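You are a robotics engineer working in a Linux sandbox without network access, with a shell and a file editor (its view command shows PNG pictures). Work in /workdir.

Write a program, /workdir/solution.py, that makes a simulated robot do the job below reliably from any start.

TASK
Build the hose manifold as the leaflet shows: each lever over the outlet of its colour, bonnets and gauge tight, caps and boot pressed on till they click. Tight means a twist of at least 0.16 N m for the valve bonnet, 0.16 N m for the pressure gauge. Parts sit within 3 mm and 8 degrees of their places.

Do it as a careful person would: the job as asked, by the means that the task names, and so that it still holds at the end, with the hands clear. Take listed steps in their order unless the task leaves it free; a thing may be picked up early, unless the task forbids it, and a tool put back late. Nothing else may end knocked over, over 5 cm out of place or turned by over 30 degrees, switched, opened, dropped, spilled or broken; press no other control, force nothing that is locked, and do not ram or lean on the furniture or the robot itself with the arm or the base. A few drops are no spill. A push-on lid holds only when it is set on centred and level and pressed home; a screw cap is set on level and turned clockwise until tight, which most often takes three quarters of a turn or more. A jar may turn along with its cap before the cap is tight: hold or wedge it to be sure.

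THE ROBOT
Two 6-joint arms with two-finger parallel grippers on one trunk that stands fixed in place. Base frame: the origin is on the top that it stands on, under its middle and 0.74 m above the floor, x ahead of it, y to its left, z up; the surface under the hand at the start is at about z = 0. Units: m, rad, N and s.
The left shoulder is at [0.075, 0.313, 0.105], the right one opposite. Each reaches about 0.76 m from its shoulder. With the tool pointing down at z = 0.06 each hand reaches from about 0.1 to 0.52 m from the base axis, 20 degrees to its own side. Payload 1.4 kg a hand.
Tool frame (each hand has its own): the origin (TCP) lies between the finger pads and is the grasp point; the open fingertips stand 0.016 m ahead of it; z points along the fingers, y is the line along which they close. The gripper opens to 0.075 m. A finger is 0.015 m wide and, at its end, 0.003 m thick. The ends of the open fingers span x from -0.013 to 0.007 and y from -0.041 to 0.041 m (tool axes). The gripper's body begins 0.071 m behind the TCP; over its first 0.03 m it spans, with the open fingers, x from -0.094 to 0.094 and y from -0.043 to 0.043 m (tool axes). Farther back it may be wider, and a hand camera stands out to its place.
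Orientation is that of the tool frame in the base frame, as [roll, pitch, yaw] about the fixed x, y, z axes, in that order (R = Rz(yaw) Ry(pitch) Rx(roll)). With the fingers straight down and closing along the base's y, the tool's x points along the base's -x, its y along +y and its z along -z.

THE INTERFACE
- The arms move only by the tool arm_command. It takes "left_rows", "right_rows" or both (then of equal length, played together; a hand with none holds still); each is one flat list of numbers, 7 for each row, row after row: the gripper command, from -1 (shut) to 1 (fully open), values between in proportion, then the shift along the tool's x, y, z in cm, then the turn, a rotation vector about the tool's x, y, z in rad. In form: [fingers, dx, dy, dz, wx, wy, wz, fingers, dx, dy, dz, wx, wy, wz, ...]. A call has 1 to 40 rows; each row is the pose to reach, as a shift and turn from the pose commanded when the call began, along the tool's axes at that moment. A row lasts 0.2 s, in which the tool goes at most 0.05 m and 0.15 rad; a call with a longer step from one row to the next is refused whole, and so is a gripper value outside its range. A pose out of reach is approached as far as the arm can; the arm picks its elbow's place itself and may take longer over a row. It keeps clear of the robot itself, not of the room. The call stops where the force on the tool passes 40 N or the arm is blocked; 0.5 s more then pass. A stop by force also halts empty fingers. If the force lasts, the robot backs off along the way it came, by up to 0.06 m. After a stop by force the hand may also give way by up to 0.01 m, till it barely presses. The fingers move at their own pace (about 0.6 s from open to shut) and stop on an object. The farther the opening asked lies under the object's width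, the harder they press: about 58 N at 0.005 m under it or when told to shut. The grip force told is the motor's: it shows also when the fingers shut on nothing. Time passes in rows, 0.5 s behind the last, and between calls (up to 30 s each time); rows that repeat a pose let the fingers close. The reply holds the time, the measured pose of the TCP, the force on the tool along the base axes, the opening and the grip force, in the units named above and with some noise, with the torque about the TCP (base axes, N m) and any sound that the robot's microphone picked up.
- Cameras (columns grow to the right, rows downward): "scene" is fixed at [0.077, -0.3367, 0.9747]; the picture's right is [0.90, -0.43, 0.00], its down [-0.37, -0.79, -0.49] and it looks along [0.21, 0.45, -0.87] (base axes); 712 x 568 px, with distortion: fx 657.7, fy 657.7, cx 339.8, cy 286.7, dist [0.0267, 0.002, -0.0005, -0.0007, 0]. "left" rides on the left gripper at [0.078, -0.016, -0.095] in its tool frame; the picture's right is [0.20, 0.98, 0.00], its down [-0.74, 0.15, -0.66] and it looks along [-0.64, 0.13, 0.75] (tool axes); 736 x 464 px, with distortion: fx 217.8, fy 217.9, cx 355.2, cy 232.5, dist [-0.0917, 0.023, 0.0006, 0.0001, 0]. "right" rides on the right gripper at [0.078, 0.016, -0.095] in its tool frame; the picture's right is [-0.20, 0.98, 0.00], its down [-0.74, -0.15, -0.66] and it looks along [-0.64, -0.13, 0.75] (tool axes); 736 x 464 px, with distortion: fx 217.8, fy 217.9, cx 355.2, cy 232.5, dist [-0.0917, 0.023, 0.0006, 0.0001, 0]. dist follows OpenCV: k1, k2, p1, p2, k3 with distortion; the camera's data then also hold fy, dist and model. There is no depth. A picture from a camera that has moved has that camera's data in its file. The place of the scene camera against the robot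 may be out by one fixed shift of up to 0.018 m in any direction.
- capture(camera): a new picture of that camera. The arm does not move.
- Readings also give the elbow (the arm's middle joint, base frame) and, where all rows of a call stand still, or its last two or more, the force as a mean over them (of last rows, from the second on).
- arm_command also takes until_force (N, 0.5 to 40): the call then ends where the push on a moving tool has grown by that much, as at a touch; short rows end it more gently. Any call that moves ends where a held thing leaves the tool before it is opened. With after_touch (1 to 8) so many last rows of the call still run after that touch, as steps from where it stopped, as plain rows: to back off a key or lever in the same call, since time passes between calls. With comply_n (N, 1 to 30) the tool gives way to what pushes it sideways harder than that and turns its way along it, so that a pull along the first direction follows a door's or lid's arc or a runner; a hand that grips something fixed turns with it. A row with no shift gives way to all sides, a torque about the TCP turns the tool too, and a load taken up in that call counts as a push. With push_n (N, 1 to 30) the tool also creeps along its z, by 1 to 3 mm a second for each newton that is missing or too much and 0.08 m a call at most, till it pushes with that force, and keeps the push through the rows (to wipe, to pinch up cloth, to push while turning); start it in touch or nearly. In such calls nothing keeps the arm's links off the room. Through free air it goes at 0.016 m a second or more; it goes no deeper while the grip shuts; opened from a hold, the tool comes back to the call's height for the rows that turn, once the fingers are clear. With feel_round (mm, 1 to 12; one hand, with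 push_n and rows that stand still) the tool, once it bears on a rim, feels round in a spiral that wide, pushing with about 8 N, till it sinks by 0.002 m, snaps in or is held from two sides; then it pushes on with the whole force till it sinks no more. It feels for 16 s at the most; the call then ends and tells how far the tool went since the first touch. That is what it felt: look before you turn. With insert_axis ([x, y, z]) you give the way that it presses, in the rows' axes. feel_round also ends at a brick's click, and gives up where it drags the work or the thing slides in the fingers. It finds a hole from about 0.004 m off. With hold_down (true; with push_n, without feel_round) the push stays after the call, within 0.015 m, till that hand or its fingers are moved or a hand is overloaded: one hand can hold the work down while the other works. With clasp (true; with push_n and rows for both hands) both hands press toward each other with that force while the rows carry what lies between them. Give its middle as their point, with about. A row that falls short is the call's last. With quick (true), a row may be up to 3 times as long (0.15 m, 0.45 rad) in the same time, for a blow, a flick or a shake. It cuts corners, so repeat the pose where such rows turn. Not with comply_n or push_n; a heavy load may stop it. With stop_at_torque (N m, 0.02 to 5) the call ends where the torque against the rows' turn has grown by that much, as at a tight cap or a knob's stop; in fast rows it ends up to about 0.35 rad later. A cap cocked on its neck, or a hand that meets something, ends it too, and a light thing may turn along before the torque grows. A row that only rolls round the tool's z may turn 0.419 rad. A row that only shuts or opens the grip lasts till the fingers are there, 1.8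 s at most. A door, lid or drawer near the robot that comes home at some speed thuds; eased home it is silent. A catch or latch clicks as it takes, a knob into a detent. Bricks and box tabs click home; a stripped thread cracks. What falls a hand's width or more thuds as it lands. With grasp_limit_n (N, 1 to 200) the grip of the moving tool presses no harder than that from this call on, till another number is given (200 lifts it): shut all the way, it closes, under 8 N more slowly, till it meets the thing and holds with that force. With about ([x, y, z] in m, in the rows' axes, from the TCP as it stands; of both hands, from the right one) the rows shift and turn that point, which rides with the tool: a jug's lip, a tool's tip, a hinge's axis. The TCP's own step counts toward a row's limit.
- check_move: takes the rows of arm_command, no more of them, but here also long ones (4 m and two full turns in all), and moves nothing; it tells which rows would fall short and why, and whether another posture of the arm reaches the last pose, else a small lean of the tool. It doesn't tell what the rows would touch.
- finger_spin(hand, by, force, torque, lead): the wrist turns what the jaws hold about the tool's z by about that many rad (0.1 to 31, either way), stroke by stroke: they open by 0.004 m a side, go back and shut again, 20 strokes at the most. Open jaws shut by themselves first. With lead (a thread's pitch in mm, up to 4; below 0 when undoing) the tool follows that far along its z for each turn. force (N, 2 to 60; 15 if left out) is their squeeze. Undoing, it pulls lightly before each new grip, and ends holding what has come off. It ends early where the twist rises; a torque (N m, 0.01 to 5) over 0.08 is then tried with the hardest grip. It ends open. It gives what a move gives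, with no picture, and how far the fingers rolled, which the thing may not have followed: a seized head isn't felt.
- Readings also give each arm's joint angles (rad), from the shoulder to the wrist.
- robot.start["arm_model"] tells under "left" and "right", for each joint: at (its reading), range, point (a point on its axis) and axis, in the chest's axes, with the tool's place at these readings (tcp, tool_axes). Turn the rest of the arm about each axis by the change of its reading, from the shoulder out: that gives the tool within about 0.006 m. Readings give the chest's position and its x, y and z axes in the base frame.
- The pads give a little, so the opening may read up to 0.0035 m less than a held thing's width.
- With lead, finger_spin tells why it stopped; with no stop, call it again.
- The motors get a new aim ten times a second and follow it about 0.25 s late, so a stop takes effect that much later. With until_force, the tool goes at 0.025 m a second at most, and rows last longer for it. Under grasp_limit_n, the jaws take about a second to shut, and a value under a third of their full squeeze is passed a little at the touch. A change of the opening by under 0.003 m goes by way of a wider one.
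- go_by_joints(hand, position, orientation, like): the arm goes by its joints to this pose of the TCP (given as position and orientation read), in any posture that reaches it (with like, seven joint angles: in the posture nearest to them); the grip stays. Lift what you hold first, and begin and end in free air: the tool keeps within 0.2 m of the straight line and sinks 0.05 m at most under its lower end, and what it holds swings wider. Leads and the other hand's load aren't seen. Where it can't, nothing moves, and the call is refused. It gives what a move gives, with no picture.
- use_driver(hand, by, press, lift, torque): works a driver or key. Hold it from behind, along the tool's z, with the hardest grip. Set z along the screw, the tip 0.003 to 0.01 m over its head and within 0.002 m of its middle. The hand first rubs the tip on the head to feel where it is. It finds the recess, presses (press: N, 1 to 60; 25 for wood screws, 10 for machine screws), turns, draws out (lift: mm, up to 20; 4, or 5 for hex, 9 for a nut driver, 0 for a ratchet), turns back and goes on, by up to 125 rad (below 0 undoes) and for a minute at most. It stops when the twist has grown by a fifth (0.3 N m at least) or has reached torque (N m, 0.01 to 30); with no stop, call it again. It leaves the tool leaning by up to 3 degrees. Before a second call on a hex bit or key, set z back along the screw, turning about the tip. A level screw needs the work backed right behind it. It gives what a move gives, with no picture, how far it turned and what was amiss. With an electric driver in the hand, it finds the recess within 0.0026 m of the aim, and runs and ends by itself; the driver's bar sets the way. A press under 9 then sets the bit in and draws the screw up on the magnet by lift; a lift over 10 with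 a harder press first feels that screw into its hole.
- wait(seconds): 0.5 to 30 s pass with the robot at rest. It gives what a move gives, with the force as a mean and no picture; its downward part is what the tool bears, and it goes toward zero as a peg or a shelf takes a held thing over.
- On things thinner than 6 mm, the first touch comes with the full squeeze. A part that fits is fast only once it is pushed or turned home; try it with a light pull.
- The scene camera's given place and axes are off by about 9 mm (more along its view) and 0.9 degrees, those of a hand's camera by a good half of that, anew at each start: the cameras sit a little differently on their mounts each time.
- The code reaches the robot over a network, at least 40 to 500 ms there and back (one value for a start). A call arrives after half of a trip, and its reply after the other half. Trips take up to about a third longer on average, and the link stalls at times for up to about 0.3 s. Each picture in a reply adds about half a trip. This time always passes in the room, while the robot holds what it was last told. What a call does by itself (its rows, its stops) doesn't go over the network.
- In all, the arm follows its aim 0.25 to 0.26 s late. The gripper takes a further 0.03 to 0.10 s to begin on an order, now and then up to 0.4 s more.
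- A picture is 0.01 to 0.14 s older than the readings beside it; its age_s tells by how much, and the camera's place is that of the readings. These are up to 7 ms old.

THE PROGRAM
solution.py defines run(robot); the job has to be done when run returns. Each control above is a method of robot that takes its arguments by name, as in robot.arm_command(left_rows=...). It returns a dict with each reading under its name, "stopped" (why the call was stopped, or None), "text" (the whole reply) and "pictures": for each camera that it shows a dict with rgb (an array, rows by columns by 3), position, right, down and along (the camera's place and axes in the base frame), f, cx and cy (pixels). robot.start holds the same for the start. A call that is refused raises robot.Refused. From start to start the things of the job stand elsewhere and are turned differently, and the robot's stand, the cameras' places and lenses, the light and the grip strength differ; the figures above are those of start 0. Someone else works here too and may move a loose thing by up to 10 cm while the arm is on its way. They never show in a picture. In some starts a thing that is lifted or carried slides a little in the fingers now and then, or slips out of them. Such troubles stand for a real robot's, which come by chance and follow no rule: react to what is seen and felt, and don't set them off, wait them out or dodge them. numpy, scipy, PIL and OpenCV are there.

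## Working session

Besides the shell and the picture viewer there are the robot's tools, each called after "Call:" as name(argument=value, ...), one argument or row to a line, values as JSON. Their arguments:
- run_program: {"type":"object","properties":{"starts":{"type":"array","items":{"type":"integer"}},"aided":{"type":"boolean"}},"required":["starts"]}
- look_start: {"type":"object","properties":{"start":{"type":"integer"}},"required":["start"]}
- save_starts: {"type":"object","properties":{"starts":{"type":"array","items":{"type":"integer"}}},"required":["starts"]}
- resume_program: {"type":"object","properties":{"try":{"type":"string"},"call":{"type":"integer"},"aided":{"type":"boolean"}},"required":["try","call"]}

Start 0 reads:
time: 0.0
left_position: [0.234, 0.4983, 0.1153]
left_orientation: [-3.14, -0.012, -3.133]
left_wrist_force: [0.6, 0.4, -0.2]
left_torque: [0.0, 0.03, 0.01]
left_width: 0.0749
left_gripper_force: 0.2
left_joint angles: [-0.735, 0.096, 0.0, 1.765, 1.29, 1.578, -0.726]
left_elbow: [0.0938, 0.3301, 0.3681]
right_position: [0.3976, -0.2952, 0.1251]
right_orientation: [3.133, -0.012, 3.136]
right_wrist_force: [0.1, 0.2, 0.8]
right_torque: [-0.03, -0.01, -0.02]
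right_width: 0.0749
right_gripper_force: 0.1
right_joint angles: [0.009, 0.443, 0.0, 1.285, 1.426, 1.562, 0.012]
right_elbow: [0.1929, -0.299, 0.3439]
chest position: [0.0001, 0.0, 0.1051]
chest axes: [[1.0, 0.0, 0.0], [0.0, 1.0, 0.0], [0.0, 0.0, 1.0]]
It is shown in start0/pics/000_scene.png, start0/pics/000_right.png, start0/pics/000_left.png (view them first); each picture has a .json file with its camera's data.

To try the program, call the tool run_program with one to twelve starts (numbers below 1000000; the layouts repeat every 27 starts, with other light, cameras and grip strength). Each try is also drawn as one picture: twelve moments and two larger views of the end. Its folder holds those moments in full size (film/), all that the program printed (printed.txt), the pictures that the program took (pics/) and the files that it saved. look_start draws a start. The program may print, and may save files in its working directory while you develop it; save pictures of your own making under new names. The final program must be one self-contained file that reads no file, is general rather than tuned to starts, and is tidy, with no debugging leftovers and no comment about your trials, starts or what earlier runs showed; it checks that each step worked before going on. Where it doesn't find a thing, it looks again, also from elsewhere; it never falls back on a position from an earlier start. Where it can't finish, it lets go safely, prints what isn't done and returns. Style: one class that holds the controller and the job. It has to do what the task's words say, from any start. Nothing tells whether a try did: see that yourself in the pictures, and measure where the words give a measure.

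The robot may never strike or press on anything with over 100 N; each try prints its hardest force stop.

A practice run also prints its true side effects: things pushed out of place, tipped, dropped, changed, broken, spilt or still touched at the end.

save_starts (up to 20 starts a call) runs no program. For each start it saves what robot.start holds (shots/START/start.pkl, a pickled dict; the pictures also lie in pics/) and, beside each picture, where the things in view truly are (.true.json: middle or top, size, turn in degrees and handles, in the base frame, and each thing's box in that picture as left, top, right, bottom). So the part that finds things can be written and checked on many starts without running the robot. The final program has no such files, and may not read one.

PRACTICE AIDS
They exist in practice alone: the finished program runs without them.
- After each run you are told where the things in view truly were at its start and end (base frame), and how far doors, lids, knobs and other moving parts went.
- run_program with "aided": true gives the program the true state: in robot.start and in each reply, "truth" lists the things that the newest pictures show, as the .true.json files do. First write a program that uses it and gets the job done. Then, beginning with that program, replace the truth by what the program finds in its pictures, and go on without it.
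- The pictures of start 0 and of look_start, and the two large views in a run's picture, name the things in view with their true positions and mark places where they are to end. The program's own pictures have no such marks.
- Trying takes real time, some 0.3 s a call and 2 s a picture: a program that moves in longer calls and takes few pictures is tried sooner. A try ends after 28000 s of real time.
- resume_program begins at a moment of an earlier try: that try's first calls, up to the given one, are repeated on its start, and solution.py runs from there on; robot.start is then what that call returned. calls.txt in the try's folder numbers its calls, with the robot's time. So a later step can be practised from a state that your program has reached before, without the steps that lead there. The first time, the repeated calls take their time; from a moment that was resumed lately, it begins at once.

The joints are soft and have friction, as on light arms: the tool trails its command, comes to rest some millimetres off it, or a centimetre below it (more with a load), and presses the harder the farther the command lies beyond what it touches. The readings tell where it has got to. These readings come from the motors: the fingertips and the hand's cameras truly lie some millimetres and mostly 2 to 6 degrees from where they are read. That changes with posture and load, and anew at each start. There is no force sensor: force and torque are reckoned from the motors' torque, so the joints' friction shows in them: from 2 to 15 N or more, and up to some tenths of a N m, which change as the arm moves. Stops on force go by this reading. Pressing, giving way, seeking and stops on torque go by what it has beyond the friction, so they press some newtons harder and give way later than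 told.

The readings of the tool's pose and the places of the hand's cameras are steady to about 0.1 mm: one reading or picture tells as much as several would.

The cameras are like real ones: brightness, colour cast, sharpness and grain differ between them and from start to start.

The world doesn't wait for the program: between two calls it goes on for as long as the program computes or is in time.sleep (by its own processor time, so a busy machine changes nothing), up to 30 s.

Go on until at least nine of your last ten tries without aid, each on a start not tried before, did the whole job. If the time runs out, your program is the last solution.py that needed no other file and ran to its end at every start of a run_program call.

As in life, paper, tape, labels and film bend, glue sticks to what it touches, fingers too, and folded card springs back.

```bash
cd /workdir; ls -laR . | head -60; cat start0/pics/*.json; nproc; python3 -c "import cv2, scipy, numpy; print(cv2.__version__, scipy.__version__, numpy.__version__)"; pip list 2>/dev/null
```

```text
.:
total 16
drwxr-xr-x  4 agent agent 4096 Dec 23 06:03 .
drwxr-xr-x 22 root  root  4096 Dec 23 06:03 ..
drwxr-xr-x  2 agent agent 4096 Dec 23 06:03 pics
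drwxr-xr-x  3 agent agent 4096 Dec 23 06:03 start0

./pics:
total 8
drwxr-xr-x 2 agent agent 4096 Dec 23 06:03 .
drwxr-xr-x 4 agent agent 4096 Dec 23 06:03 ..

./start0:
total 12
drwxr-xr-x 3 agent agent 4096 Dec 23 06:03 .
drwxr-xr-x 4 agent agent 4096 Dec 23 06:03 ..
drwxr-xr-x 2 agent agent 4096 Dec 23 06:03 pics

./start0/pics:
total 1456
drwxr-xr-x 2 agent agent   4096 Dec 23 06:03 .
drwxr-xr-x 3 agent agent   4096 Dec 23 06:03 ..
-rw-r--r-- 1 agent agent    275 Jan  1  1970 000_left.json
-rw-r--r-- 1 agent agent 492996 Jan  1  1970 000_left.png
-rw-r--r-- 1 agent agent    277 Jan  1  1970 000_right.json
-rw-r--r-- 1 agent agent 447612 Jan  1  1970 000_right.png
-rw-r--r-- 1 agent agent    270 Jan  1  1970 000_scene.json
-rw-r--r-- 1 agent agent 523495 Jan  1  1970 000_scene.png
{"position": [0.1571, 0.4809, 0.2108], "right": [-0.2124, 0.9772, 0.0017], "down": [0.7455, 0.1609, 0.6469], "along": [0.6318, 0.1387, -0.7625], "f": 217.8, "cx": 355.2, "cy": 232.5, "fy": 217.9, "dist": [-0.0917, 0.023, 0.0006, 0.0001, 0], "model": "radial", "age_s": 0.017}{"position": [0.3203, -0.2802, 0.2207], "right": [0.2071, 0.9783, 0.0066], "down": [0.7464, -0.1624, 0.6455], "along": [0.6325, -0.1287, -0.7637], "f": 217.8, "cx": 355.2, "cy": 232.5, "fy": 217.9, "dist": [-0.0917, 0.023, 0.0006, 0.0001, 0], "model": "radial", "age_s": 0.029}{"position": [0.077, -0.3367, 0.9747], "right": [0.9047, -0.426, 0.0], "down": [-0.3706, -0.7871, -0.493], "along": [0.21, 0.4461, -0.87], "f": 657.7, "cx": 339.8, "cy": 286.7, "fy": 657.7, "dist": [0.0267, 0.002, -0.0005, -0.0007, 0], "model": "radial", "age_s": 0.083}2
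4.12.0 1.16.1 2.3.5
```

View /workdir/start0/pics/000_scene.png

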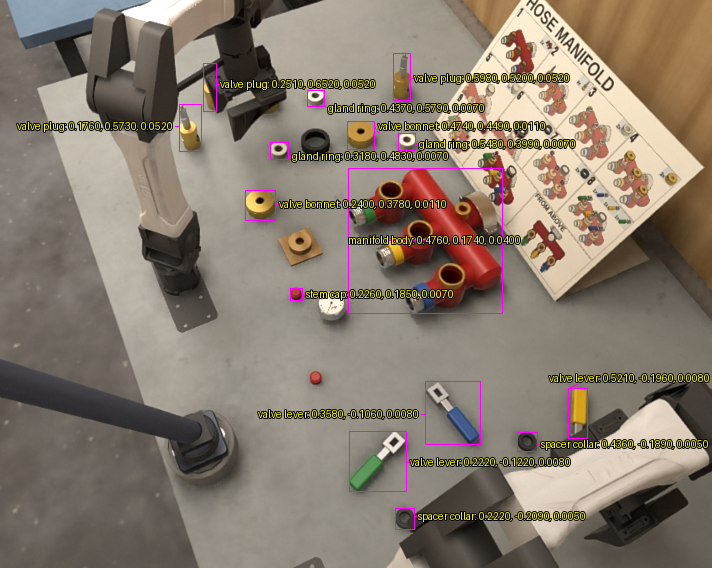

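View /workdir/start0/pics/000_right.png

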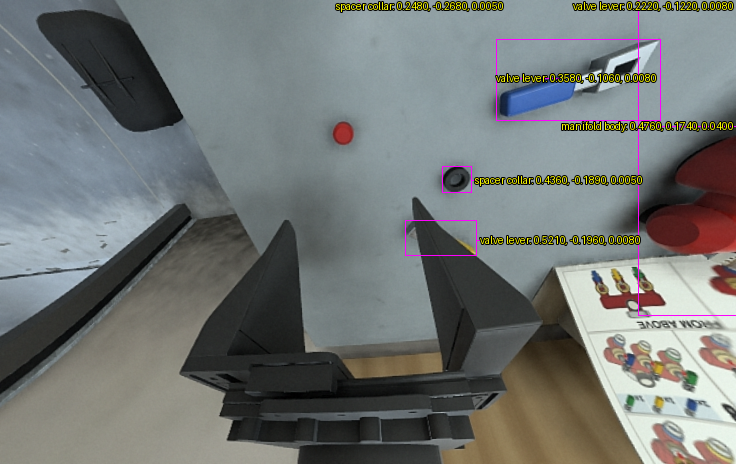

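View /workdir/start0/pics/000_left.png

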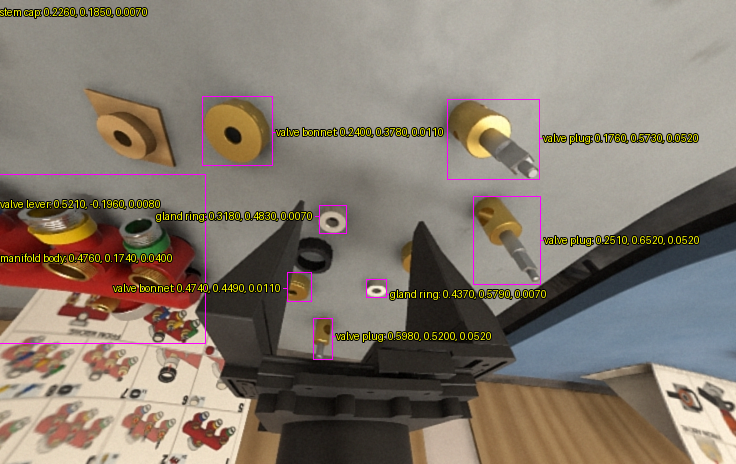

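Call:
save_starts(
  starts=[0,1,2,3,4,5,6,7,8,9,10,11,12,13],
)

```text
shots/0: start.pkl, pics/000_scene.true.json, pics/000_right.true.json, pics/000_left.true.json
shots/1: start.pkl, pics/000_scene.true.json, pics/000_right.true.json, pics/000_left.true.json
shots/2: start.pkl, pics/000_scene.true.json, pics/000_right.true.json, pics/000_left.true.json
shots/3: start.pkl, pics/000_scene.true.json, pics/000_right.true.json, pics/000_left.true.json
shots/4: start.pkl, pics/000_scene.true.json, pics/000_right.true.json, pics/000_left.true.json
shots/5: start.pkl, pics/000_scene.true.json, pics/000_right.true.json, pics/000_left.true.json
shots/6: start.pkl, pics/000_scene.true.json, pics/000_right.true.json, pics/000_left.true.json
shots/7: start.pkl, pics/000_scene.true.json, pics/000_right.true.json, pics/000_left.true.json
shots/8: start.pkl, pics/000_scene.true.json, pics/000_right.true.json, pics/000_left.true.json
shots/9: start.pkl, pics/000_scene.true.json, pics/000_right.true.json, pics/000_left.true.json
shots/10: start.pkl, pics/000_scene.true.json, pics/000_right.true.json, pics/000_left.true.json
shots/11: start.pkl, pics/000_scene.true.json, pics/000_right.true.json, pics/000_left.true.json
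shots/12: start.pkl, pics/000_scene.true.json, pics/000_right.true.json, pics/000_left.true.json
shots/13: start.pkl, pics/000_scene.true.json, pics/000_right.true.json, pics/000_left.true.json
```

```bash
cd /workdir; ls -R shots/0; cat shots/0/pics/000_scene.true.json; python3 -c "
import pickle
s=pickle.load(open('shots/0/start.pkl','rb'))
for k,v in s.items():
    if k!='pictures': print(k,':',v)
for k,v in s['pictures'].items():
    print(k,{a:(b if a!='rgb' else b.shape) for a,b in v.items()})
"
```

```text
shots/0:
pics
start.pkl

shots/0/pics:
000_left.json
000_left.png
000_left.true.json
000_right.json
000_right.png
000_right.true.json
000_scene.json
000_scene.png
000_scene.true.json
{"time_s": 0.0, "things": [{"name": "manifold body", "centre": [0.476, 0.174, 0.04], "size": [0.25, 0.208, 0.08], "yaw": -87.0, "tilt": 0, "foot_top_z": [0.0, 0.08], "box": [348, 168, 502, 313]}, {"name": "valve plug", "centre": [0.176, 0.573, 0.052], "size": [0.032, 0.032, 0.104], "yaw": 69.0, "tilt": 0, "foot_top_z": [0.0, 0.104], "box": [179, 104, 201, 151]}, {"name": "gland ring", "centre": [0.437, 0.579, 0.007], "size": [0.032, 0.032, 0.014], "yaw": 124.0, "tilt": 0, "foot_top_z": [0.0, 0.014], "box": [307, 90, 324, 106]}, {"name": "spacer collar", "centre": [0.436, -0.189, 0.005], "size": [0.027, 0.027, 0.009], "yaw": -149.0, "tilt": 0, "foot_top_z": [0.0, 0.009], "box": [517, 432, 537, 451]}, {"name": "valve lever", "centre": [0.222, -0.122, 0.008], "size": [0.023, 0.102, 0.016], "yaw": -69.0, "tilt": 0, "foot_top_z": [0.0, 0.016], "box": [349, 431, 406, 491]}, {"name": "valve plug", "centre": [0.251, 0.652, 0.052], "size": [0.032, 0.032, 0.104], "yaw": -1.0, "tilt": 0, "foot_top_z": [0.0, 0.104], "box": [203, 63, 216, 111]}, {"name": "gland ring", "centre": [0.318, 0.483,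 0.007], "size": [0.032, 0.032, 0.014], "yaw": 70.0, "tilt": 0, "foot_top_z": [0.0, 0.014], "box": [270, 142, 288, 159]}, {"name": "spacer collar", "centre": [0.248, -0.268, 0.005], "size": [0.027, 0.027, 0.009], "yaw": -165.0, "tilt": 0, "foot_top_z": [0.0, 0.009]}, {"name": "valve lever", "centre": [0.521, -0.196, 0.008], "size": [0.023, 0.102, 0.016], "yaw": 142.0, "tilt": 0, "foot_top_z": [0.0, 0.016], "box": [568, 388, 587, 438]}, {"name": "valve plug", "centre": [0.598, 0.52, 0.052], "size": [0.032, 0.032, 0.104], "yaw": -126.0, "tilt": 0, "foot_top_z": [0.0, 0.104], "box": [393, 53, 410, 100]}, {"name": "gland ring", "centre": [0.548, 0.399, 0.007], "size": [0.032, 0.032, 0.014], "yaw": 88.0, "tilt": 0, "foot_top_z": [0.0, 0.014], "box": [398, 133, 415, 150]}, {"name": "spacer collar", "centre": [0.222, -0.209, 0.005], "size": [0.027, 0.027, 0.009], "yaw": 43.0, "tilt": 0, "foot_top_z": [0.0, 0.009], "box": [395, 508, 414, 529]}, {"name": "valve lever", "centre": [0.358, -0.106, 0.008], "size": [0.023, 0.102, 0.016], "yaw": 10.0, "tilt": 0, "foot_top_z": [0.0, 0.016], "box": [425, 381, 480, 444]}, {"name": "valve bonnet", "centre": [0.24, 0.378, 0.011], "size": [0.052, 0.052, 0.022], "yaw": 92.0, "tilt": 0, "foot_top_z": [0.0, 0.022], "box": [245, 190, 275, 220]}, {"name": "stem cap", "centre": [0.226, 0.185, 0.007], "size": [0.019, 0.019, 0.013], "yaw": -16.0, "tilt": 0, "foot_top_z": [0.0, 0.013], "box": [290, 288, 302, 300]}, {"name": "valve bonnet", "centre": [0.474, 0.449, 0.011], "size": [0.052, 0.052, 0.022], "yaw": 129.0, "tilt": 0, "foot_top_z": [0.0, 0.022], "box": [347, 121, 374, 149]}]}stopped : None
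text : time: 0.0
left_position: [0.234, 0.4983, 0.1153]
left_orientation: [-3.14, -0.012, -3.133]
left_wrist_force: [0.6, 0.4, -0.2]
left_torque: [0.0, 0.03, 0.01]
left_width: 0.0749
left_gripper_force: 0.2
left_joint angles: [-0.735, 0.096, 0.0, 1.765, 1.29, 1.578, -0.726]
left_elbow: [0.0938, 0.3301, 0.3681]
right_position: [0.3976, -0.2952, 0.1251]
right_orientation: [3.133, -0.012, 3.136]
right_wrist_force: [0.1, 0.2, 0.8]
right_torque: [-0.03, -0.01, -0.02]
right_width: 0.0749
right_gripper_force: 0.1
right_joint angles: [0.009, 0.443, 0.0, 1.285, 1.426, 1.562, 0.012]
right_elbow: [0.1929, -0.299, 0.3439]
chest position: [0.0001, 0.0, 0.1051]
chest axes: [[1.0, 0.0, 0.0], [0.0, 1.0, 0.0], [0.0, 0.0, 1.0]]
time : 0.0
left_position : [0.234, 0.4983, 0.1153]
left_orientation : [-3.14, -0.012, -3.133]
left_wrist_force : [0.6, 0.4, -0.2]
left_torque : [0.0, 0.03, 0.01]
left_width : 0.0749
left_gripper_force : 0.2
left_joint angles : [-0.735, 0.096, 0.0, 1.765, 1.29, 1.578, -0.726]
left_elbow : [0.0938, 0.3301, 0.3681]
right_position : [0.3976, -0.2952, 0.1251]
right_orientation : [3.133, -0.012, 3.136]
right_wrist_force : [0.1, 0.2, 0.8]
right_torque : [-0.03, -0.01, -0.02]
right_width : 0.0749
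right_gripper_force : 0.1
right_joint angles : [0.009, 0.443, 0.0, 1.285, 1.426, 1.562, 0.012]
right_elbow : [0.1929, -0.299, 0.3439]
chest position : [0.0001, 0.0, 0.1051]
chest axes : [[1.0, 0.0, 0.0], [0.0, 1.0, 0.0], [0.0, 0.0, 1.0]]
arm_model : {'left': {'at': [-0.73513, 0.09669, 0.0, 1.76453, 1.2905, 1.57778, -0.72571], 'range': [[-2.58309, 3.01942], [-1.53589, 2.05949], [0.0, 0.0], [0.03491, 3.05433], [-1.53589, 1.53589], [0.03491, 3.10669], [-2.05949, 2.05949]], 'point': [[0.06, 0.3, -0.0409], [0.0749, 0.3134, 0.0], [0.0749, 0.3134, 0.0], [0.0938, 0.3305, 0.2628], [0.2806, 0.4994, 0.2501], [0.3094, 0.5254, 0.1757], [0.2796, 0.4989, 0.1408]], 'axis': [[0.0, 0.0, -1.0], [-0.6706, 0.7418, 0.0], [0.0, 0.0, 0.0], [-0.6706, 0.7418, 0.0], [-0.6706, 0.7418, 0.0], [0.7418, 0.6706, -0.0102], [0.0123, 0.0016, 0.9999]], 'slides': [False, False, False, False, False, False, False], 'tcp': [0.234, 0.4983, 0.0104], 'tool_axes': [[-0.9999, -0.0093, 0.0123], [-0.0093, 1.0, -0.0015], [-0.0123, -0.0016, -0.9999]]}, 'right': {'at': [0.00838, 0.44296, 0.0, 1.28421, 1.42681, 1.56155, 0.01292], 'range': [[-2.58309, 3.01942], [-1.53589, 2.05949], [0.0, 0.0], [0.03491, 3.05433], [-1.53589, 1.53589], [0.03491, 3.10669], [-2.05949, 2.05949]], 'point': [[0.06, -0.3, -0.0409], [0.08, -0.2998, 0.0], [0.08, -0.2998, 0.0], [0.1931, -0.2989, 0.2386], [0.4445, -0.2968, 0.2597], [0.4831, -0.2965, 0.1852], [0.4431, -0.2965, 0.1504]], 'axis': [[0.0, 0.0, 1.0], [-0.0083, 1.0, 0.0], [0.0, 0.0, 0.0], [-0.0083, 1.0, 0.0], [-0.0083, 1.0, 0.0], [-0.9999, -0.0083, 0.0123], [-0.0124, 0.0092, -0.9999]], 'slides': [False, False, False, False, False, False, False], 'tcp': [0.3975, -0.2951, 0.0199], 'tool_axes': [[-0.9999, 0.0046, 0.0124], [0.0047, 0.9999, 0.0092], [-0.0124, 0.0092, -0.9999]]}}
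scene {'position': array([ 0.077 , -0.3367,  0.9747]), 'right': array([ 0.9047, -0.426 ,  0.    ]), 'down': array([-0.3706, -0.7871, -0.493 ]), 'along': array([ 0.21  ,  0.4461, -0.87  ]), 'f': 657.7, 'cx': 339.8, 'cy': 286.7, 'fy': 657.7, 'dist': array([ 0.0267,  0.002 , -0.0005, -0.0007,  0.    ]), 'model': 'radial', 'age_s': 0.083, 'rgb': (568, 712, 3)}
right {'position': array([ 0.3203, -0.2802,  0.2207]), 'right': array([0.2071, 0.9783, 0.0066]), 'down': array([ 0.7464, -0.1624,  0.6455]), 'along': array([ 0.6325, -0.1287, -0.7637]), 'f': 217.8, 'cx': 355.2, 'cy': 232.5, 'fy': 217.9, 'dist': array([-0.0917,  0.023 ,  0.0006,  0.0001,  0.    ]), 'model': 'radial', 'age_s': 0.029, 'rgb': (464, 736, 3)}
left {'position': array([0.1571, 0.4809, 0.2108]), 'right': array([-0.2124,  0.9772,  0.0017]), 'down': array([0.7455, 0.1609, 0.6469]), 'along': array([ 0.6318,  0.1387, -0.7625]), 'f': 217.8, 'cx': 355.2, 'cy': 232.5, 'fy': 217.9, 'dist': array([-0.0917,  0.023 ,  0.0006,  0.0001,  0.    ]), 'model': 'radial', 'age_s': 0.017, 'rgb': (464, 736, 3)}
```

Call:
save_starts(
  starts=[14,15,16,17,18,19,20,21,22,23,24,25,26,27,28,29,30],
)

```text
shots/14: start.pkl, pics/000_scene.true.json, pics/000_right.true.json, pics/000_left.true.json
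shots/15: start.pkl, pics/000_scene.true.json, pics/000_right.true.json, pics/000_left.true.json
shots/16: start.pkl, pics/000_scene.true.json, pics/000_right.true.json, pics/000_left.true.json
shots/17: start.pkl, pics/000_scene.true.json, pics/000_right.true.json, pics/000_left.true.json
shots/18: start.pkl, pics/000_scene.true.json, pics/000_right.true.json, pics/000_left.true.json
shots/19: start.pkl, pics/000_scene.true.json, pics/000_right.true.json, pics/000_left.true.json
shots/20: start.pkl, pics/000_scene.true.json, pics/000_right.true.json, pics/000_left.true.json
shots/21: start.pkl, pics/000_scene.true.json, pics/000_right.true.json, pics/000_left.true.json
shots/22: start.pkl, pics/000_scene.true.json, pics/000_right.true.json, pics/000_left.true.json
shots/23: start.pkl, pics/000_scene.true.json, pics/000_right.true.json, pics/000_left.true.json
shots/24: start.pkl, pics/000_scene.true.json, pics/000_right.true.json, pics/000_left.true.json
shots/25: start.pkl, pics/000_scene.true.json, pics/000_right.true.json, pics/000_left.true.json
shots/26: start.pkl, pics/000_scene.true.json, pics/000_right.true.json, pics/000_left.true.json
shots/27: start.pkl, pics/000_scene.true.json, pics/000_right.true.json, pics/000_left.true.json
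shots/28: start.pkl, pics/000_scene.true.json, pics/000_right.true.json, pics/000_left.true.json
shots/29: start.pkl, pics/000_scene.true.json, pics/000_right.true.json, pics/000_left.true.json
shots/30: start.pkl, pics/000_scene.true.json, pics/000_right.true.json, pics/000_left.true.json
```

```bash
cd /workdir; mkdir -p v; python3 -c "
import cv2, numpy as np
for g in range(0,28,4):
    ims=[cv2.imread(f'shots/{i}/pics/000_scene.png') for i in range(g,g+4)]
    for i,im in zip(range(g,g+4),ims): cv2.putText(im,str(i),(10,30),0,1,(0,255,255),2)
    cv2.imwrite(f'v/m{g}.png',np.vstack([np.hstack(ims[:2]),np.hstack(ims[2:])]))
im=cv2.imread('shots/0/pics/000_scene.png')
cv2.imwrite('v/leaf0.png',cv2.resize(im[0:310,420:712],None,fx=4,fy=4,interpolation=cv2.INTER_CUBIC))
cv2.imwrite('v/body0.png',cv2.resize(im[100:340,230:520],None,fx=4,fy=4,interpolation=cv2.INTER_CUBIC))
"
```

```text
(no output)
```

View /workdir/v/leaf0.png

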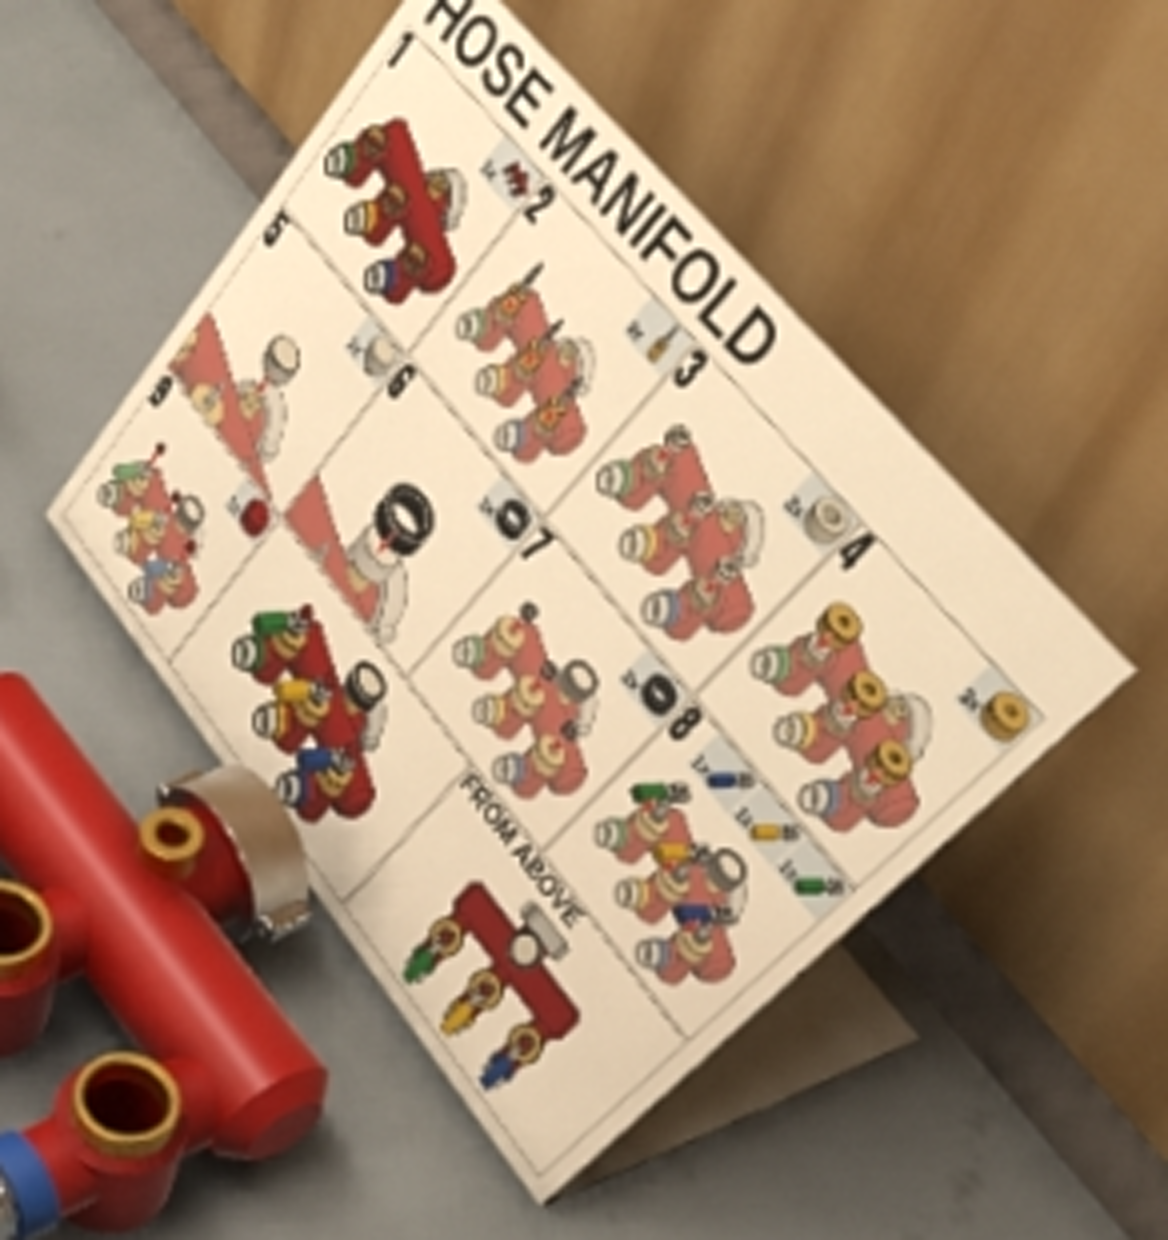

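View /workdir/v/body0.png

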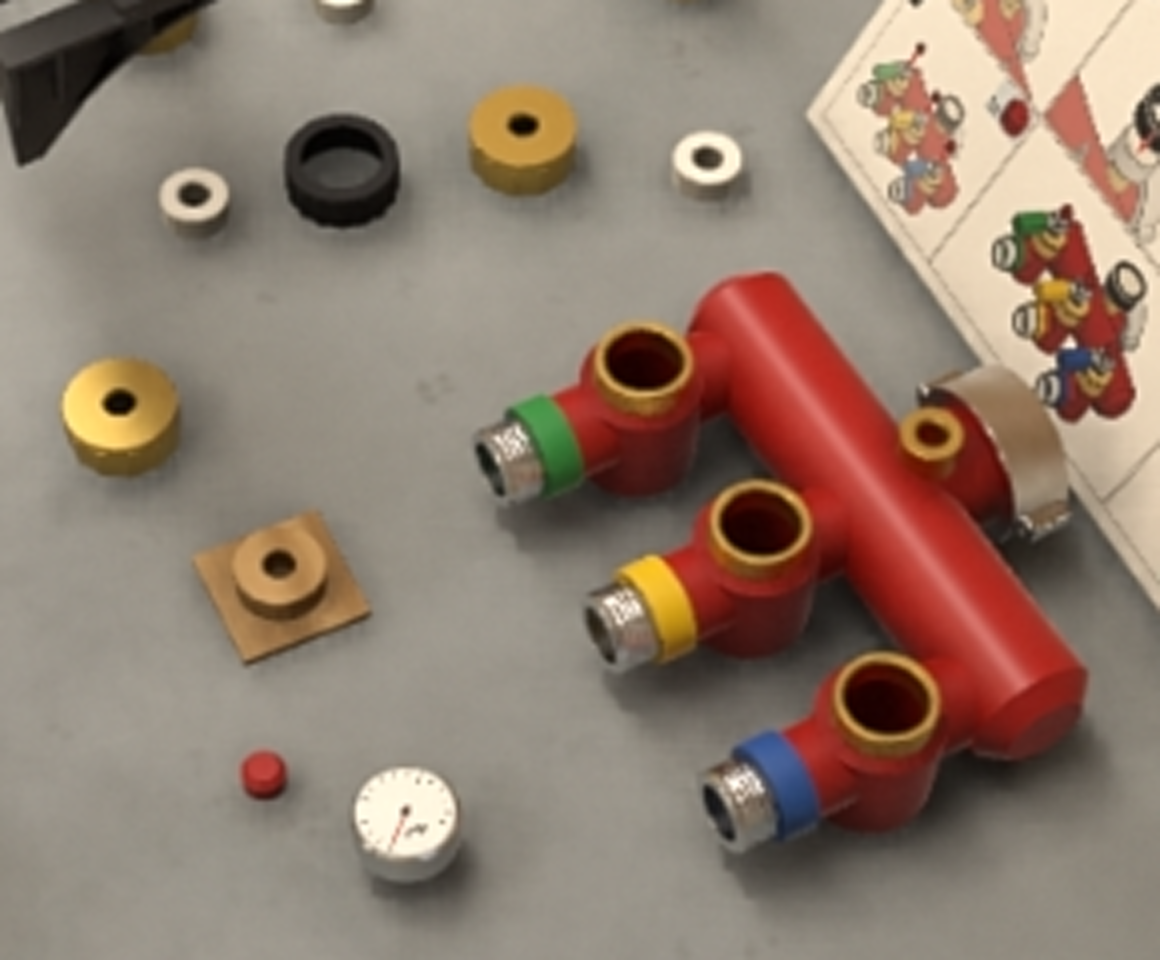

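View /workdir/v/m0.png

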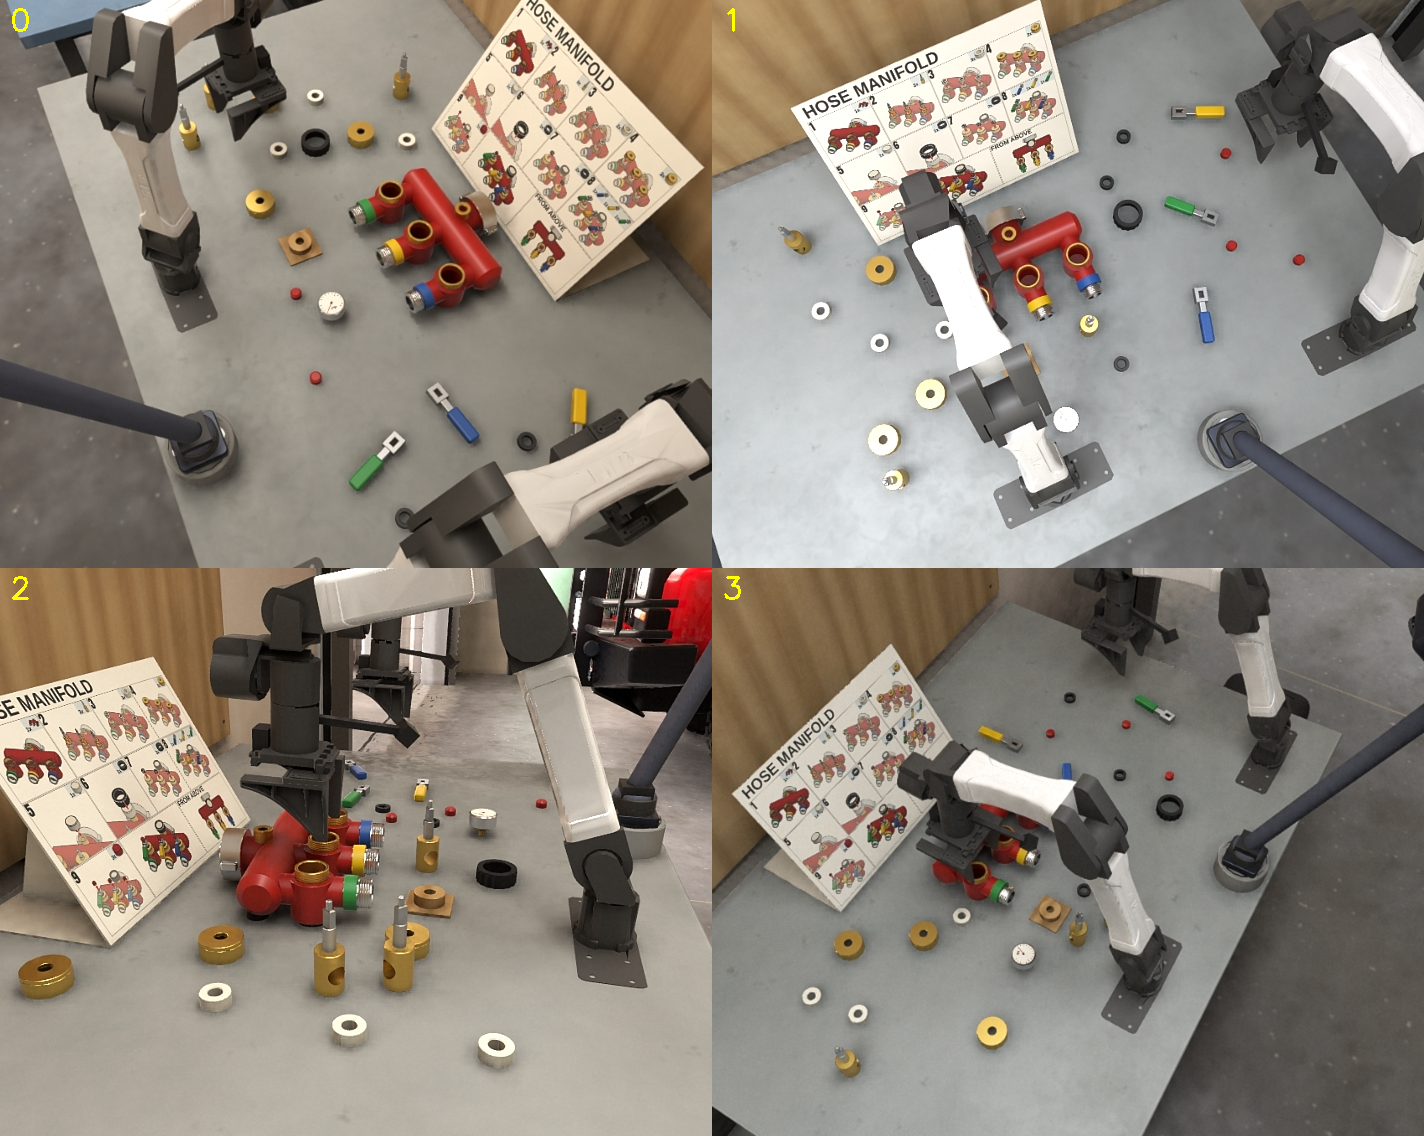

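View /workdir/v/m4.png

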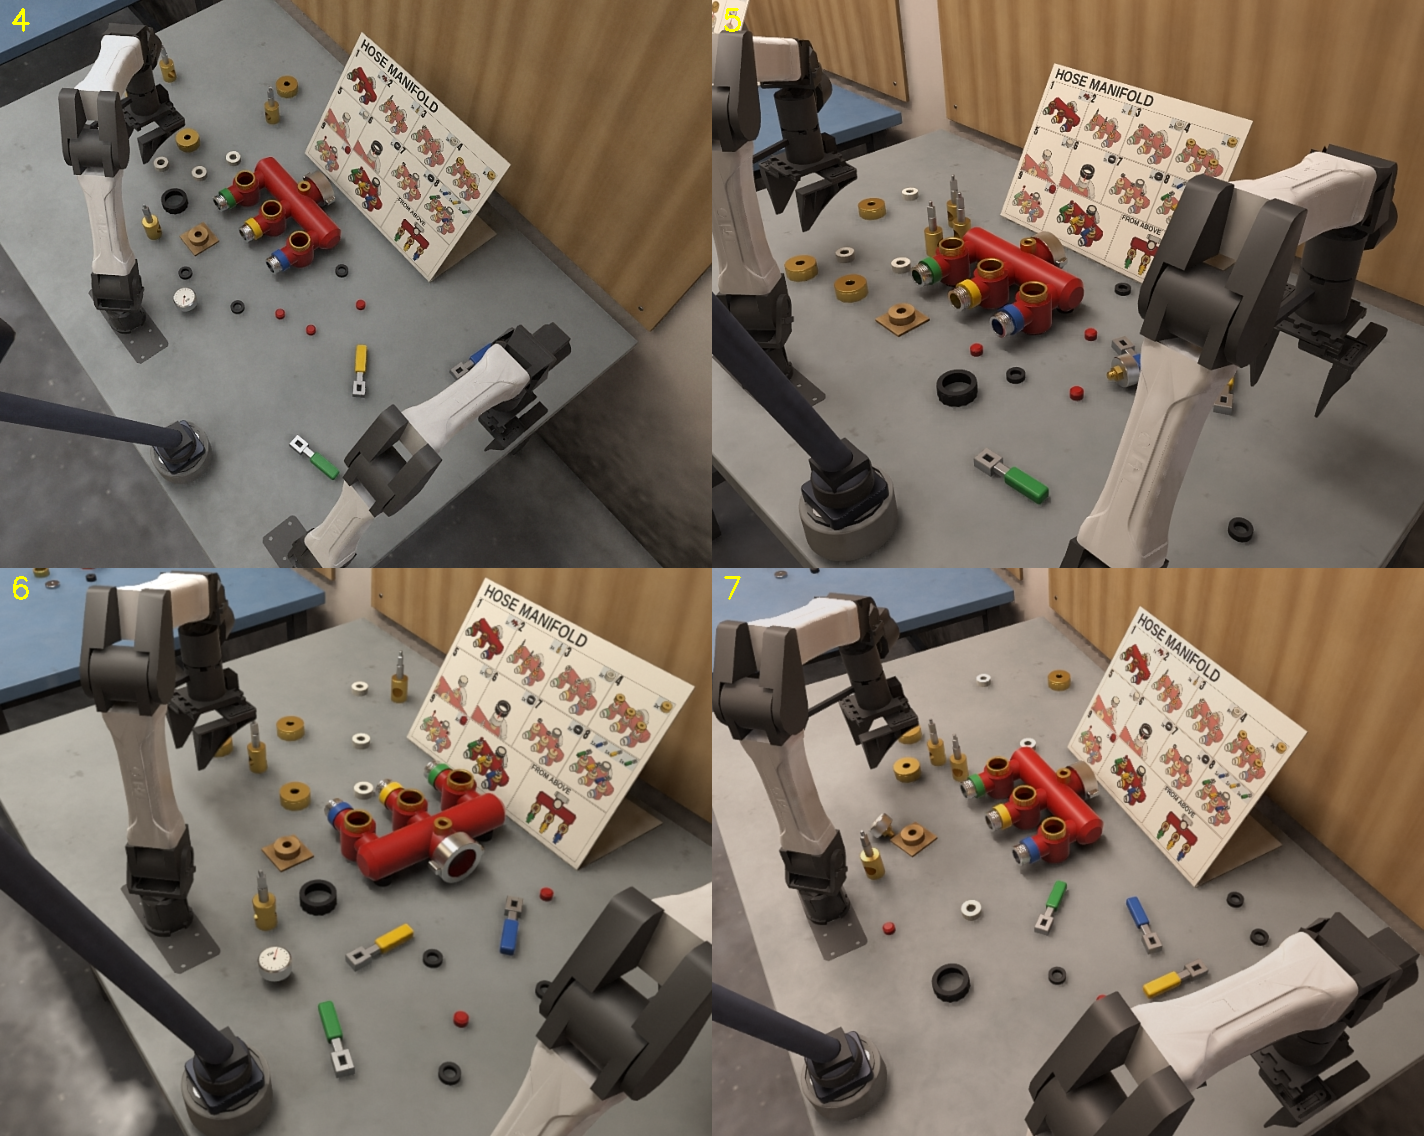

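```bash
cd /workdir; python3 -c "
import json,pickle,collections,numpy as np
names=collections.defaultdict(list)
for i in range(31):
    s=pickle.load(open(f'shots/{i}/start.pkl','rb'))
    T={}
    for c in ['scene','left','right']:
        for t in json.load(open(f'shots/{i}/pics/000_{c}.true.json'))['things']:
            T[(t['name'],tuple(t['centre']))]=t
    for t in T.values(): names[t['name']].append(t)
    b=[t for t in T.values() if t['name']=='manifold body']
    p=s['pictures']['scene']
    print(i,len(T),[(t['centre'],t['yaw']) for t in b],p['position'],p['rgb'].shape[:2],p['f'],s['pictures']['left']['rgb'].shape[:2],s['pictures']['left']['f'],s['pictures']['right']['f'],np.round(s['left_position'],2),np.round(s['right_position'],2))
for n,l in names.items():
    c=np.array([t['centre'] for t in l]); print(n,len(l),c.min(0),c.max(0),set(tuple(t['size']) for t in l),set(t['tilt'] for t in l), set(k for t in l for k in t))
"
```

```text
0 16 [([0.476, 0.174, 0.04], -87.0)] [ 0.077  -0.3367  0.9747] (568, 712) 657.7 (464, 736) 217.8 217.8 [0.23 0.5  0.12] [ 0.4  -0.3   0.13]
1 16 [([0.424, 0.191, 0.04], -91.0)] [0.0999 0.2515 1.14  ] (568, 712) 634.3 (464, 736) 217.8 217.8 [0.4  0.29 0.12] [ 0.4  -0.29  0.12]
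2 16 [([0.447, 0.251, 0.04], -83.0)] [0.1911 1.052  0.4231] (568, 712) 682.7 (464, 736) 217.8 217.8 [0.4  0.29 0.12] [ 0.4  -0.29  0.12]
3 16 [([0.444, 0.2, 0.04], -90.0)] [-0.0682  0.8534  1.2772] (568, 712) 756.8 (464, 736) 217.8 217.8 [0.4  0.29 0.12] [ 0.4  -0.29  0.12]
4 16 [([0.44, 0.3, 0.04], -90.0)] [-0.0349 -0.4424  1.291 ] (568, 712) 728.1 (464, 736) 217.8 217.8 [0.26 0.59 0.1 ] [ 0.4  -0.29  0.13]
5 16 [([0.43, 0.206, 0.04], -90.0)] [-0.262  -0.5418  0.6863] (568, 712) 737.2 (464, 736) 217.8 217.8 [0.24 0.49 0.12] [ 0.4  -0.29  0.13]
6 16 [([0.454, 0.225, 0.04], 177.0)] [-0.1509 -0.4643  0.8402] (568, 712) 785.9 (464, 736) 217.8 217.8 [0.21 0.52 0.11] [ 0.4  -0.29  0.12]
7 16 [([0.462, 0.313, 0.04], -87.0)] [ 0.0786 -0.4292  0.8487] (568, 712) 645.2 (464, 736) 217.8 217.8 [0.22 0.51 0.12] [ 0.4  -0.29  0.13]
8 16 [([0.468, 0.269, 0.04], -90.0)] [0.0603 0.1065 1.1779] (568, 712) 596.4 (464, 736) 217.8 217.8 [0.4  0.29 0.12] [ 0.4  -0.29  0.13]
9 16 [([0.425, 0.111, 0.04], -85.0)] [-0.0738 -0.8784  0.9326] (568, 712) 785.9 (464, 736) 217.8 217.8 [0.4  0.29 0.12] [ 0.4  -0.29  0.12]
10 16 [([0.458, 0.251, 0.04], 2.0)] [-0.2055 -0.2748  0.9203] (568, 712) 727.3 (464, 736) 217.8 217.8 [0.25 0.48 0.12] [ 0.4  -0.3   0.12]
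11 16 [([0.393, 0.239, 0.04], -92.0)] [-0.2071 -0.7399  0.9453] (568, 712) 785.9 (464, 736) 217.8 217.8 [0.25 0.48 0.13] [ 0.4  -0.29  0.13]
12 16 [([0.384, 0.28, 0.04], -93.0)] [-0.2679  0.0599  1.4747] (568, 712) 785.9 (464, 736) 217.8 217.8 [0.4  0.29 0.11] [ 0.4  -0.29  0.13]
13 16 [([0.474, 0.2, 0.04], -88.0)] [-0.3822 -0.8725  1.384 ] (568, 712) 785.9 (464, 736) 217.8 217.8 [0.4  0.29 0.12] [ 0.4  -0.29  0.13]
14 16 [([0.449, 0.231, 0.04], -86.0)] [-0.1859 -0.5212  0.7927] (568, 712) 674.1 (464, 736) 217.8 217.8 [0.4  0.29 0.12] [ 0.4  -0.29  0.12]
15 16 [([0.452, 0.356, 0.04], -86.0)] [ 0.0383 -0.2766  0.9765] (568, 712) 624.0 (464, 736) 217.8 217.8 [0.21 0.52 0.11] [ 0.4  -0.29  0.12]
16 16 [([0.466, 0.201, 0.04], -96.0)] [-0.0058 -0.3215  0.9337] (568, 712) 696.0 (464, 736) 217.8 217.8 [0.4  0.29 0.12] [ 0.4  -0.29  0.12]
17 16 [([0.397, 0.161, 0.04], -96.0)] [-0.0313 -0.3175  0.9354] (568, 712) 712.2 (464, 736) 217.8 217.8 [0.28 0.46 0.12] [ 0.4  -0.29  0.12]
18 16 [([0.455, 0.087, 0.04], -87.0)] [-0.0012 -0.5629  0.9154] (568, 712) 546.4 (464, 736) 217.8 217.8 [0.4  0.29 0.12] [ 0.4  -0.29  0.13]
19 16 [([0.483, 0.142, 0.04], -88.0)] [-0.0476 -0.4908  0.8714] (568, 712) 612.4 (464, 736) 217.8 217.8 [0.26 0.47 0.11] [ 0.4  -0.29  0.12]
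20 16 [([0.383, 0.264, 0.04], -96.0)] [-0.12   -0.2595  0.9056] (568, 712) 709.4 (464, 736) 217.8 217.8 [0.4  0.29 0.12] [ 0.4  -0.29  0.12]
21 16 [([0.409, 0.08, 0.04], -90.0)] [-0.3766 -0.5345  0.8656] (568, 712) 762.9 (464, 736) 217.8 217.8 [0.4  0.29 0.12] [ 0.4  -0.29  0.13]
22 16 [([0.457, 0.229, 0.04], -101.0)] [-0.1498  0.7713  1.3083] (568, 712) 785.9 (464, 736) 217.8 217.8 [0.4  0.29 0.12] [ 0.4  -0.29  0.13]
23 16 [([0.46, 0.263, 0.04], -85.0)] [ 0.1207 -0.2837  0.9683] (568, 712) 526.5 (464, 736) 217.8 217.8 [0.4  0.29 0.12] [ 0.4  -0.29  0.12]
24 16 [([0.482, 0.199, 0.04], -91.0)] [-0.0343 -0.3782  0.9507] (568, 712) 716.2 (464, 736) 217.8 217.8 [0.24 0.49 0.12] [ 0.4  -0.29  0.13]
25 16 [([0.462, 0.142, 0.04], -91.0)] [0.0145 0.3675 1.1201] (568, 712) 657.1 (464, 736) 217.8 217.8 [0.4  0.29 0.12] [ 0.4  -0.29  0.12]
26 16 [([0.463, 0.206, 0.04], -90.0)] [-0.0738  0.2568  1.136 ] (568, 712) 719.2 (464, 736) 217.8 217.8 [0.4  0.29 0.11] [ 0.4  -0.29  0.13]
27 16 [([0.476, 0.174, 0.04], -87.0)] [-0.3025 -0.8122  0.8147] (568, 712) 785.9 (464, 736) 217.8 217.8 [0.23 0.5  0.12] [ 0.4  -0.3   0.12]
28 16 [([0.424, 0.191, 0.04], -91.0)] [0.0945 0.2062 1.1432] (568, 712) 669.1 (464, 736) 217.8 217.8 [0.4  0.29 0.12] [ 0.4  -0.29  0.12]
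29 16 [([0.447, 0.251, 0.04], -83.0)] [ 0.0798 -0.4075  0.9613] (568, 712) 659.6 (464, 736) 217.8 217.8 [0.4  0.29 0.12] [ 0.4  -0.29  0.12]
30 16 [([0.444, 0.2, 0.04], -90.0)] [0.0481 0.0531 1.12  ] (568, 712) 609.2 (464, 736) 217.8 217.8 [0.4  0.29 0.12] [ 0.4  -0.29  0.12]
manifold body 31 [0.383 0.08  0.04 ] [0.483 0.356 0.04 ] {(0.25, 0.208, 0.08)} {0} {'size', 'tilt', 'centre', 'yaw', 'box', 'foot_top_z', 'name'}
valve plug 90 [0.09  0.001 0.052] [0.677 0.798 0.052] {(0.032, 0.032, 0.104)} {0} {'size', 'tilt', 'centre', 'yaw', 'box', 'foot_top_z', 'name'}
gland ring 91 [0.12  0.07  0.007] [0.63  0.752 0.007] {(0.032, 0.032, 0.014)} {0} {'size', 'tilt', 'centre', 'yaw', 'box', 'foot_top_z', 'name'}
spacer collar 93 [ 0.021 -0.325  0.005] [0.642 0.334 0.005] {(0.027, 0.027, 0.009)} {0} {'size', 'tilt', 'centre', 'yaw', 'box', 'foot_top_z', 'name'}
valve lever 93 [ 0.027 -0.46   0.008] [0.683 0.134 0.008] {(0.023, 0.102, 0.016)} {0} {'size', 'tilt', 'centre', 'yaw', 'box', 'foot_top_z', 'name'}
valve bonnet 63 [0.111 0.268 0.011] [0.702 0.782 0.011] {(0.052, 0.052, 0.022)} {0} {'size', 'tilt', 'centre', 'yaw', 'foot_top_z', 'name'}
stem cap 35 [ 0.123 -0.43   0.007] [0.632 0.234 0.007] {(0.019, 0.019, 0.013)} {0} {'size', 'tilt', 'centre', 'yaw', 'box', 'foot_top_z', 'name'}
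```

```bash
cd /workdir; cat > ortho.py <<'E'
import cv2, numpy as np, pickle, sys
def proj(cam,P):
    P=np.asarray(P,float)-cam['position']
    x=P@cam['right']; y=P@cam['down']; z=P@cam['along']
    x=x/z;y=y/z;k1,k2,p1,p2,k3=cam['dist']
    r=x*x+y*y; g=1+k1*r+k2*r*r+k3*r**3
    return np.stack([cam['f']*(x*g+2*p1*x*y+p2*(r+2*x*x))+cam['cx'],cam['fy']*(y*g+p1*(r+2*y*y)+2*p2*x*y)+cam['cy']],-1)
def ortho(cam,z=0.01,res=0.002,x0=-0.05,x1=0.8,y0=-0.55,y1=0.9):
    X,Y=np.meshgrid(np.arange(x1,x0,-res),np.arange(y1,y0,-res),indexing='ij')
    uv=proj(cam,np.stack([X,Y,X*0+z],-1)).astype(np.float32)
    return cv2.remap(cam['rgb'][...,::-1].copy(),uv[...,0],uv[...,1],cv2.INTER_CUBIC)
if __name__=='__main__':
    ims=[]
    for i in range(27):
        s=pickle.load(open(f'shots/{i}/start.pkl','rb'))
        im=ortho(s['pictures']['scene']); cv2.putText(im,str(i),(10,30),0,1,(0,255,255),2); ims.append(im)
    ims+= [ims[0]*0]*3
    for g in range(8,27,6):
        l=(ims+[ims[0]*0]*5)[g:g+6]
        cv2.imwrite(f'v/o{g}.png',np.vstack([np.hstack(l[k:k+2]) for k in (0,2,4)]))
E
python3 ortho.py
```

```text
(no output)
```

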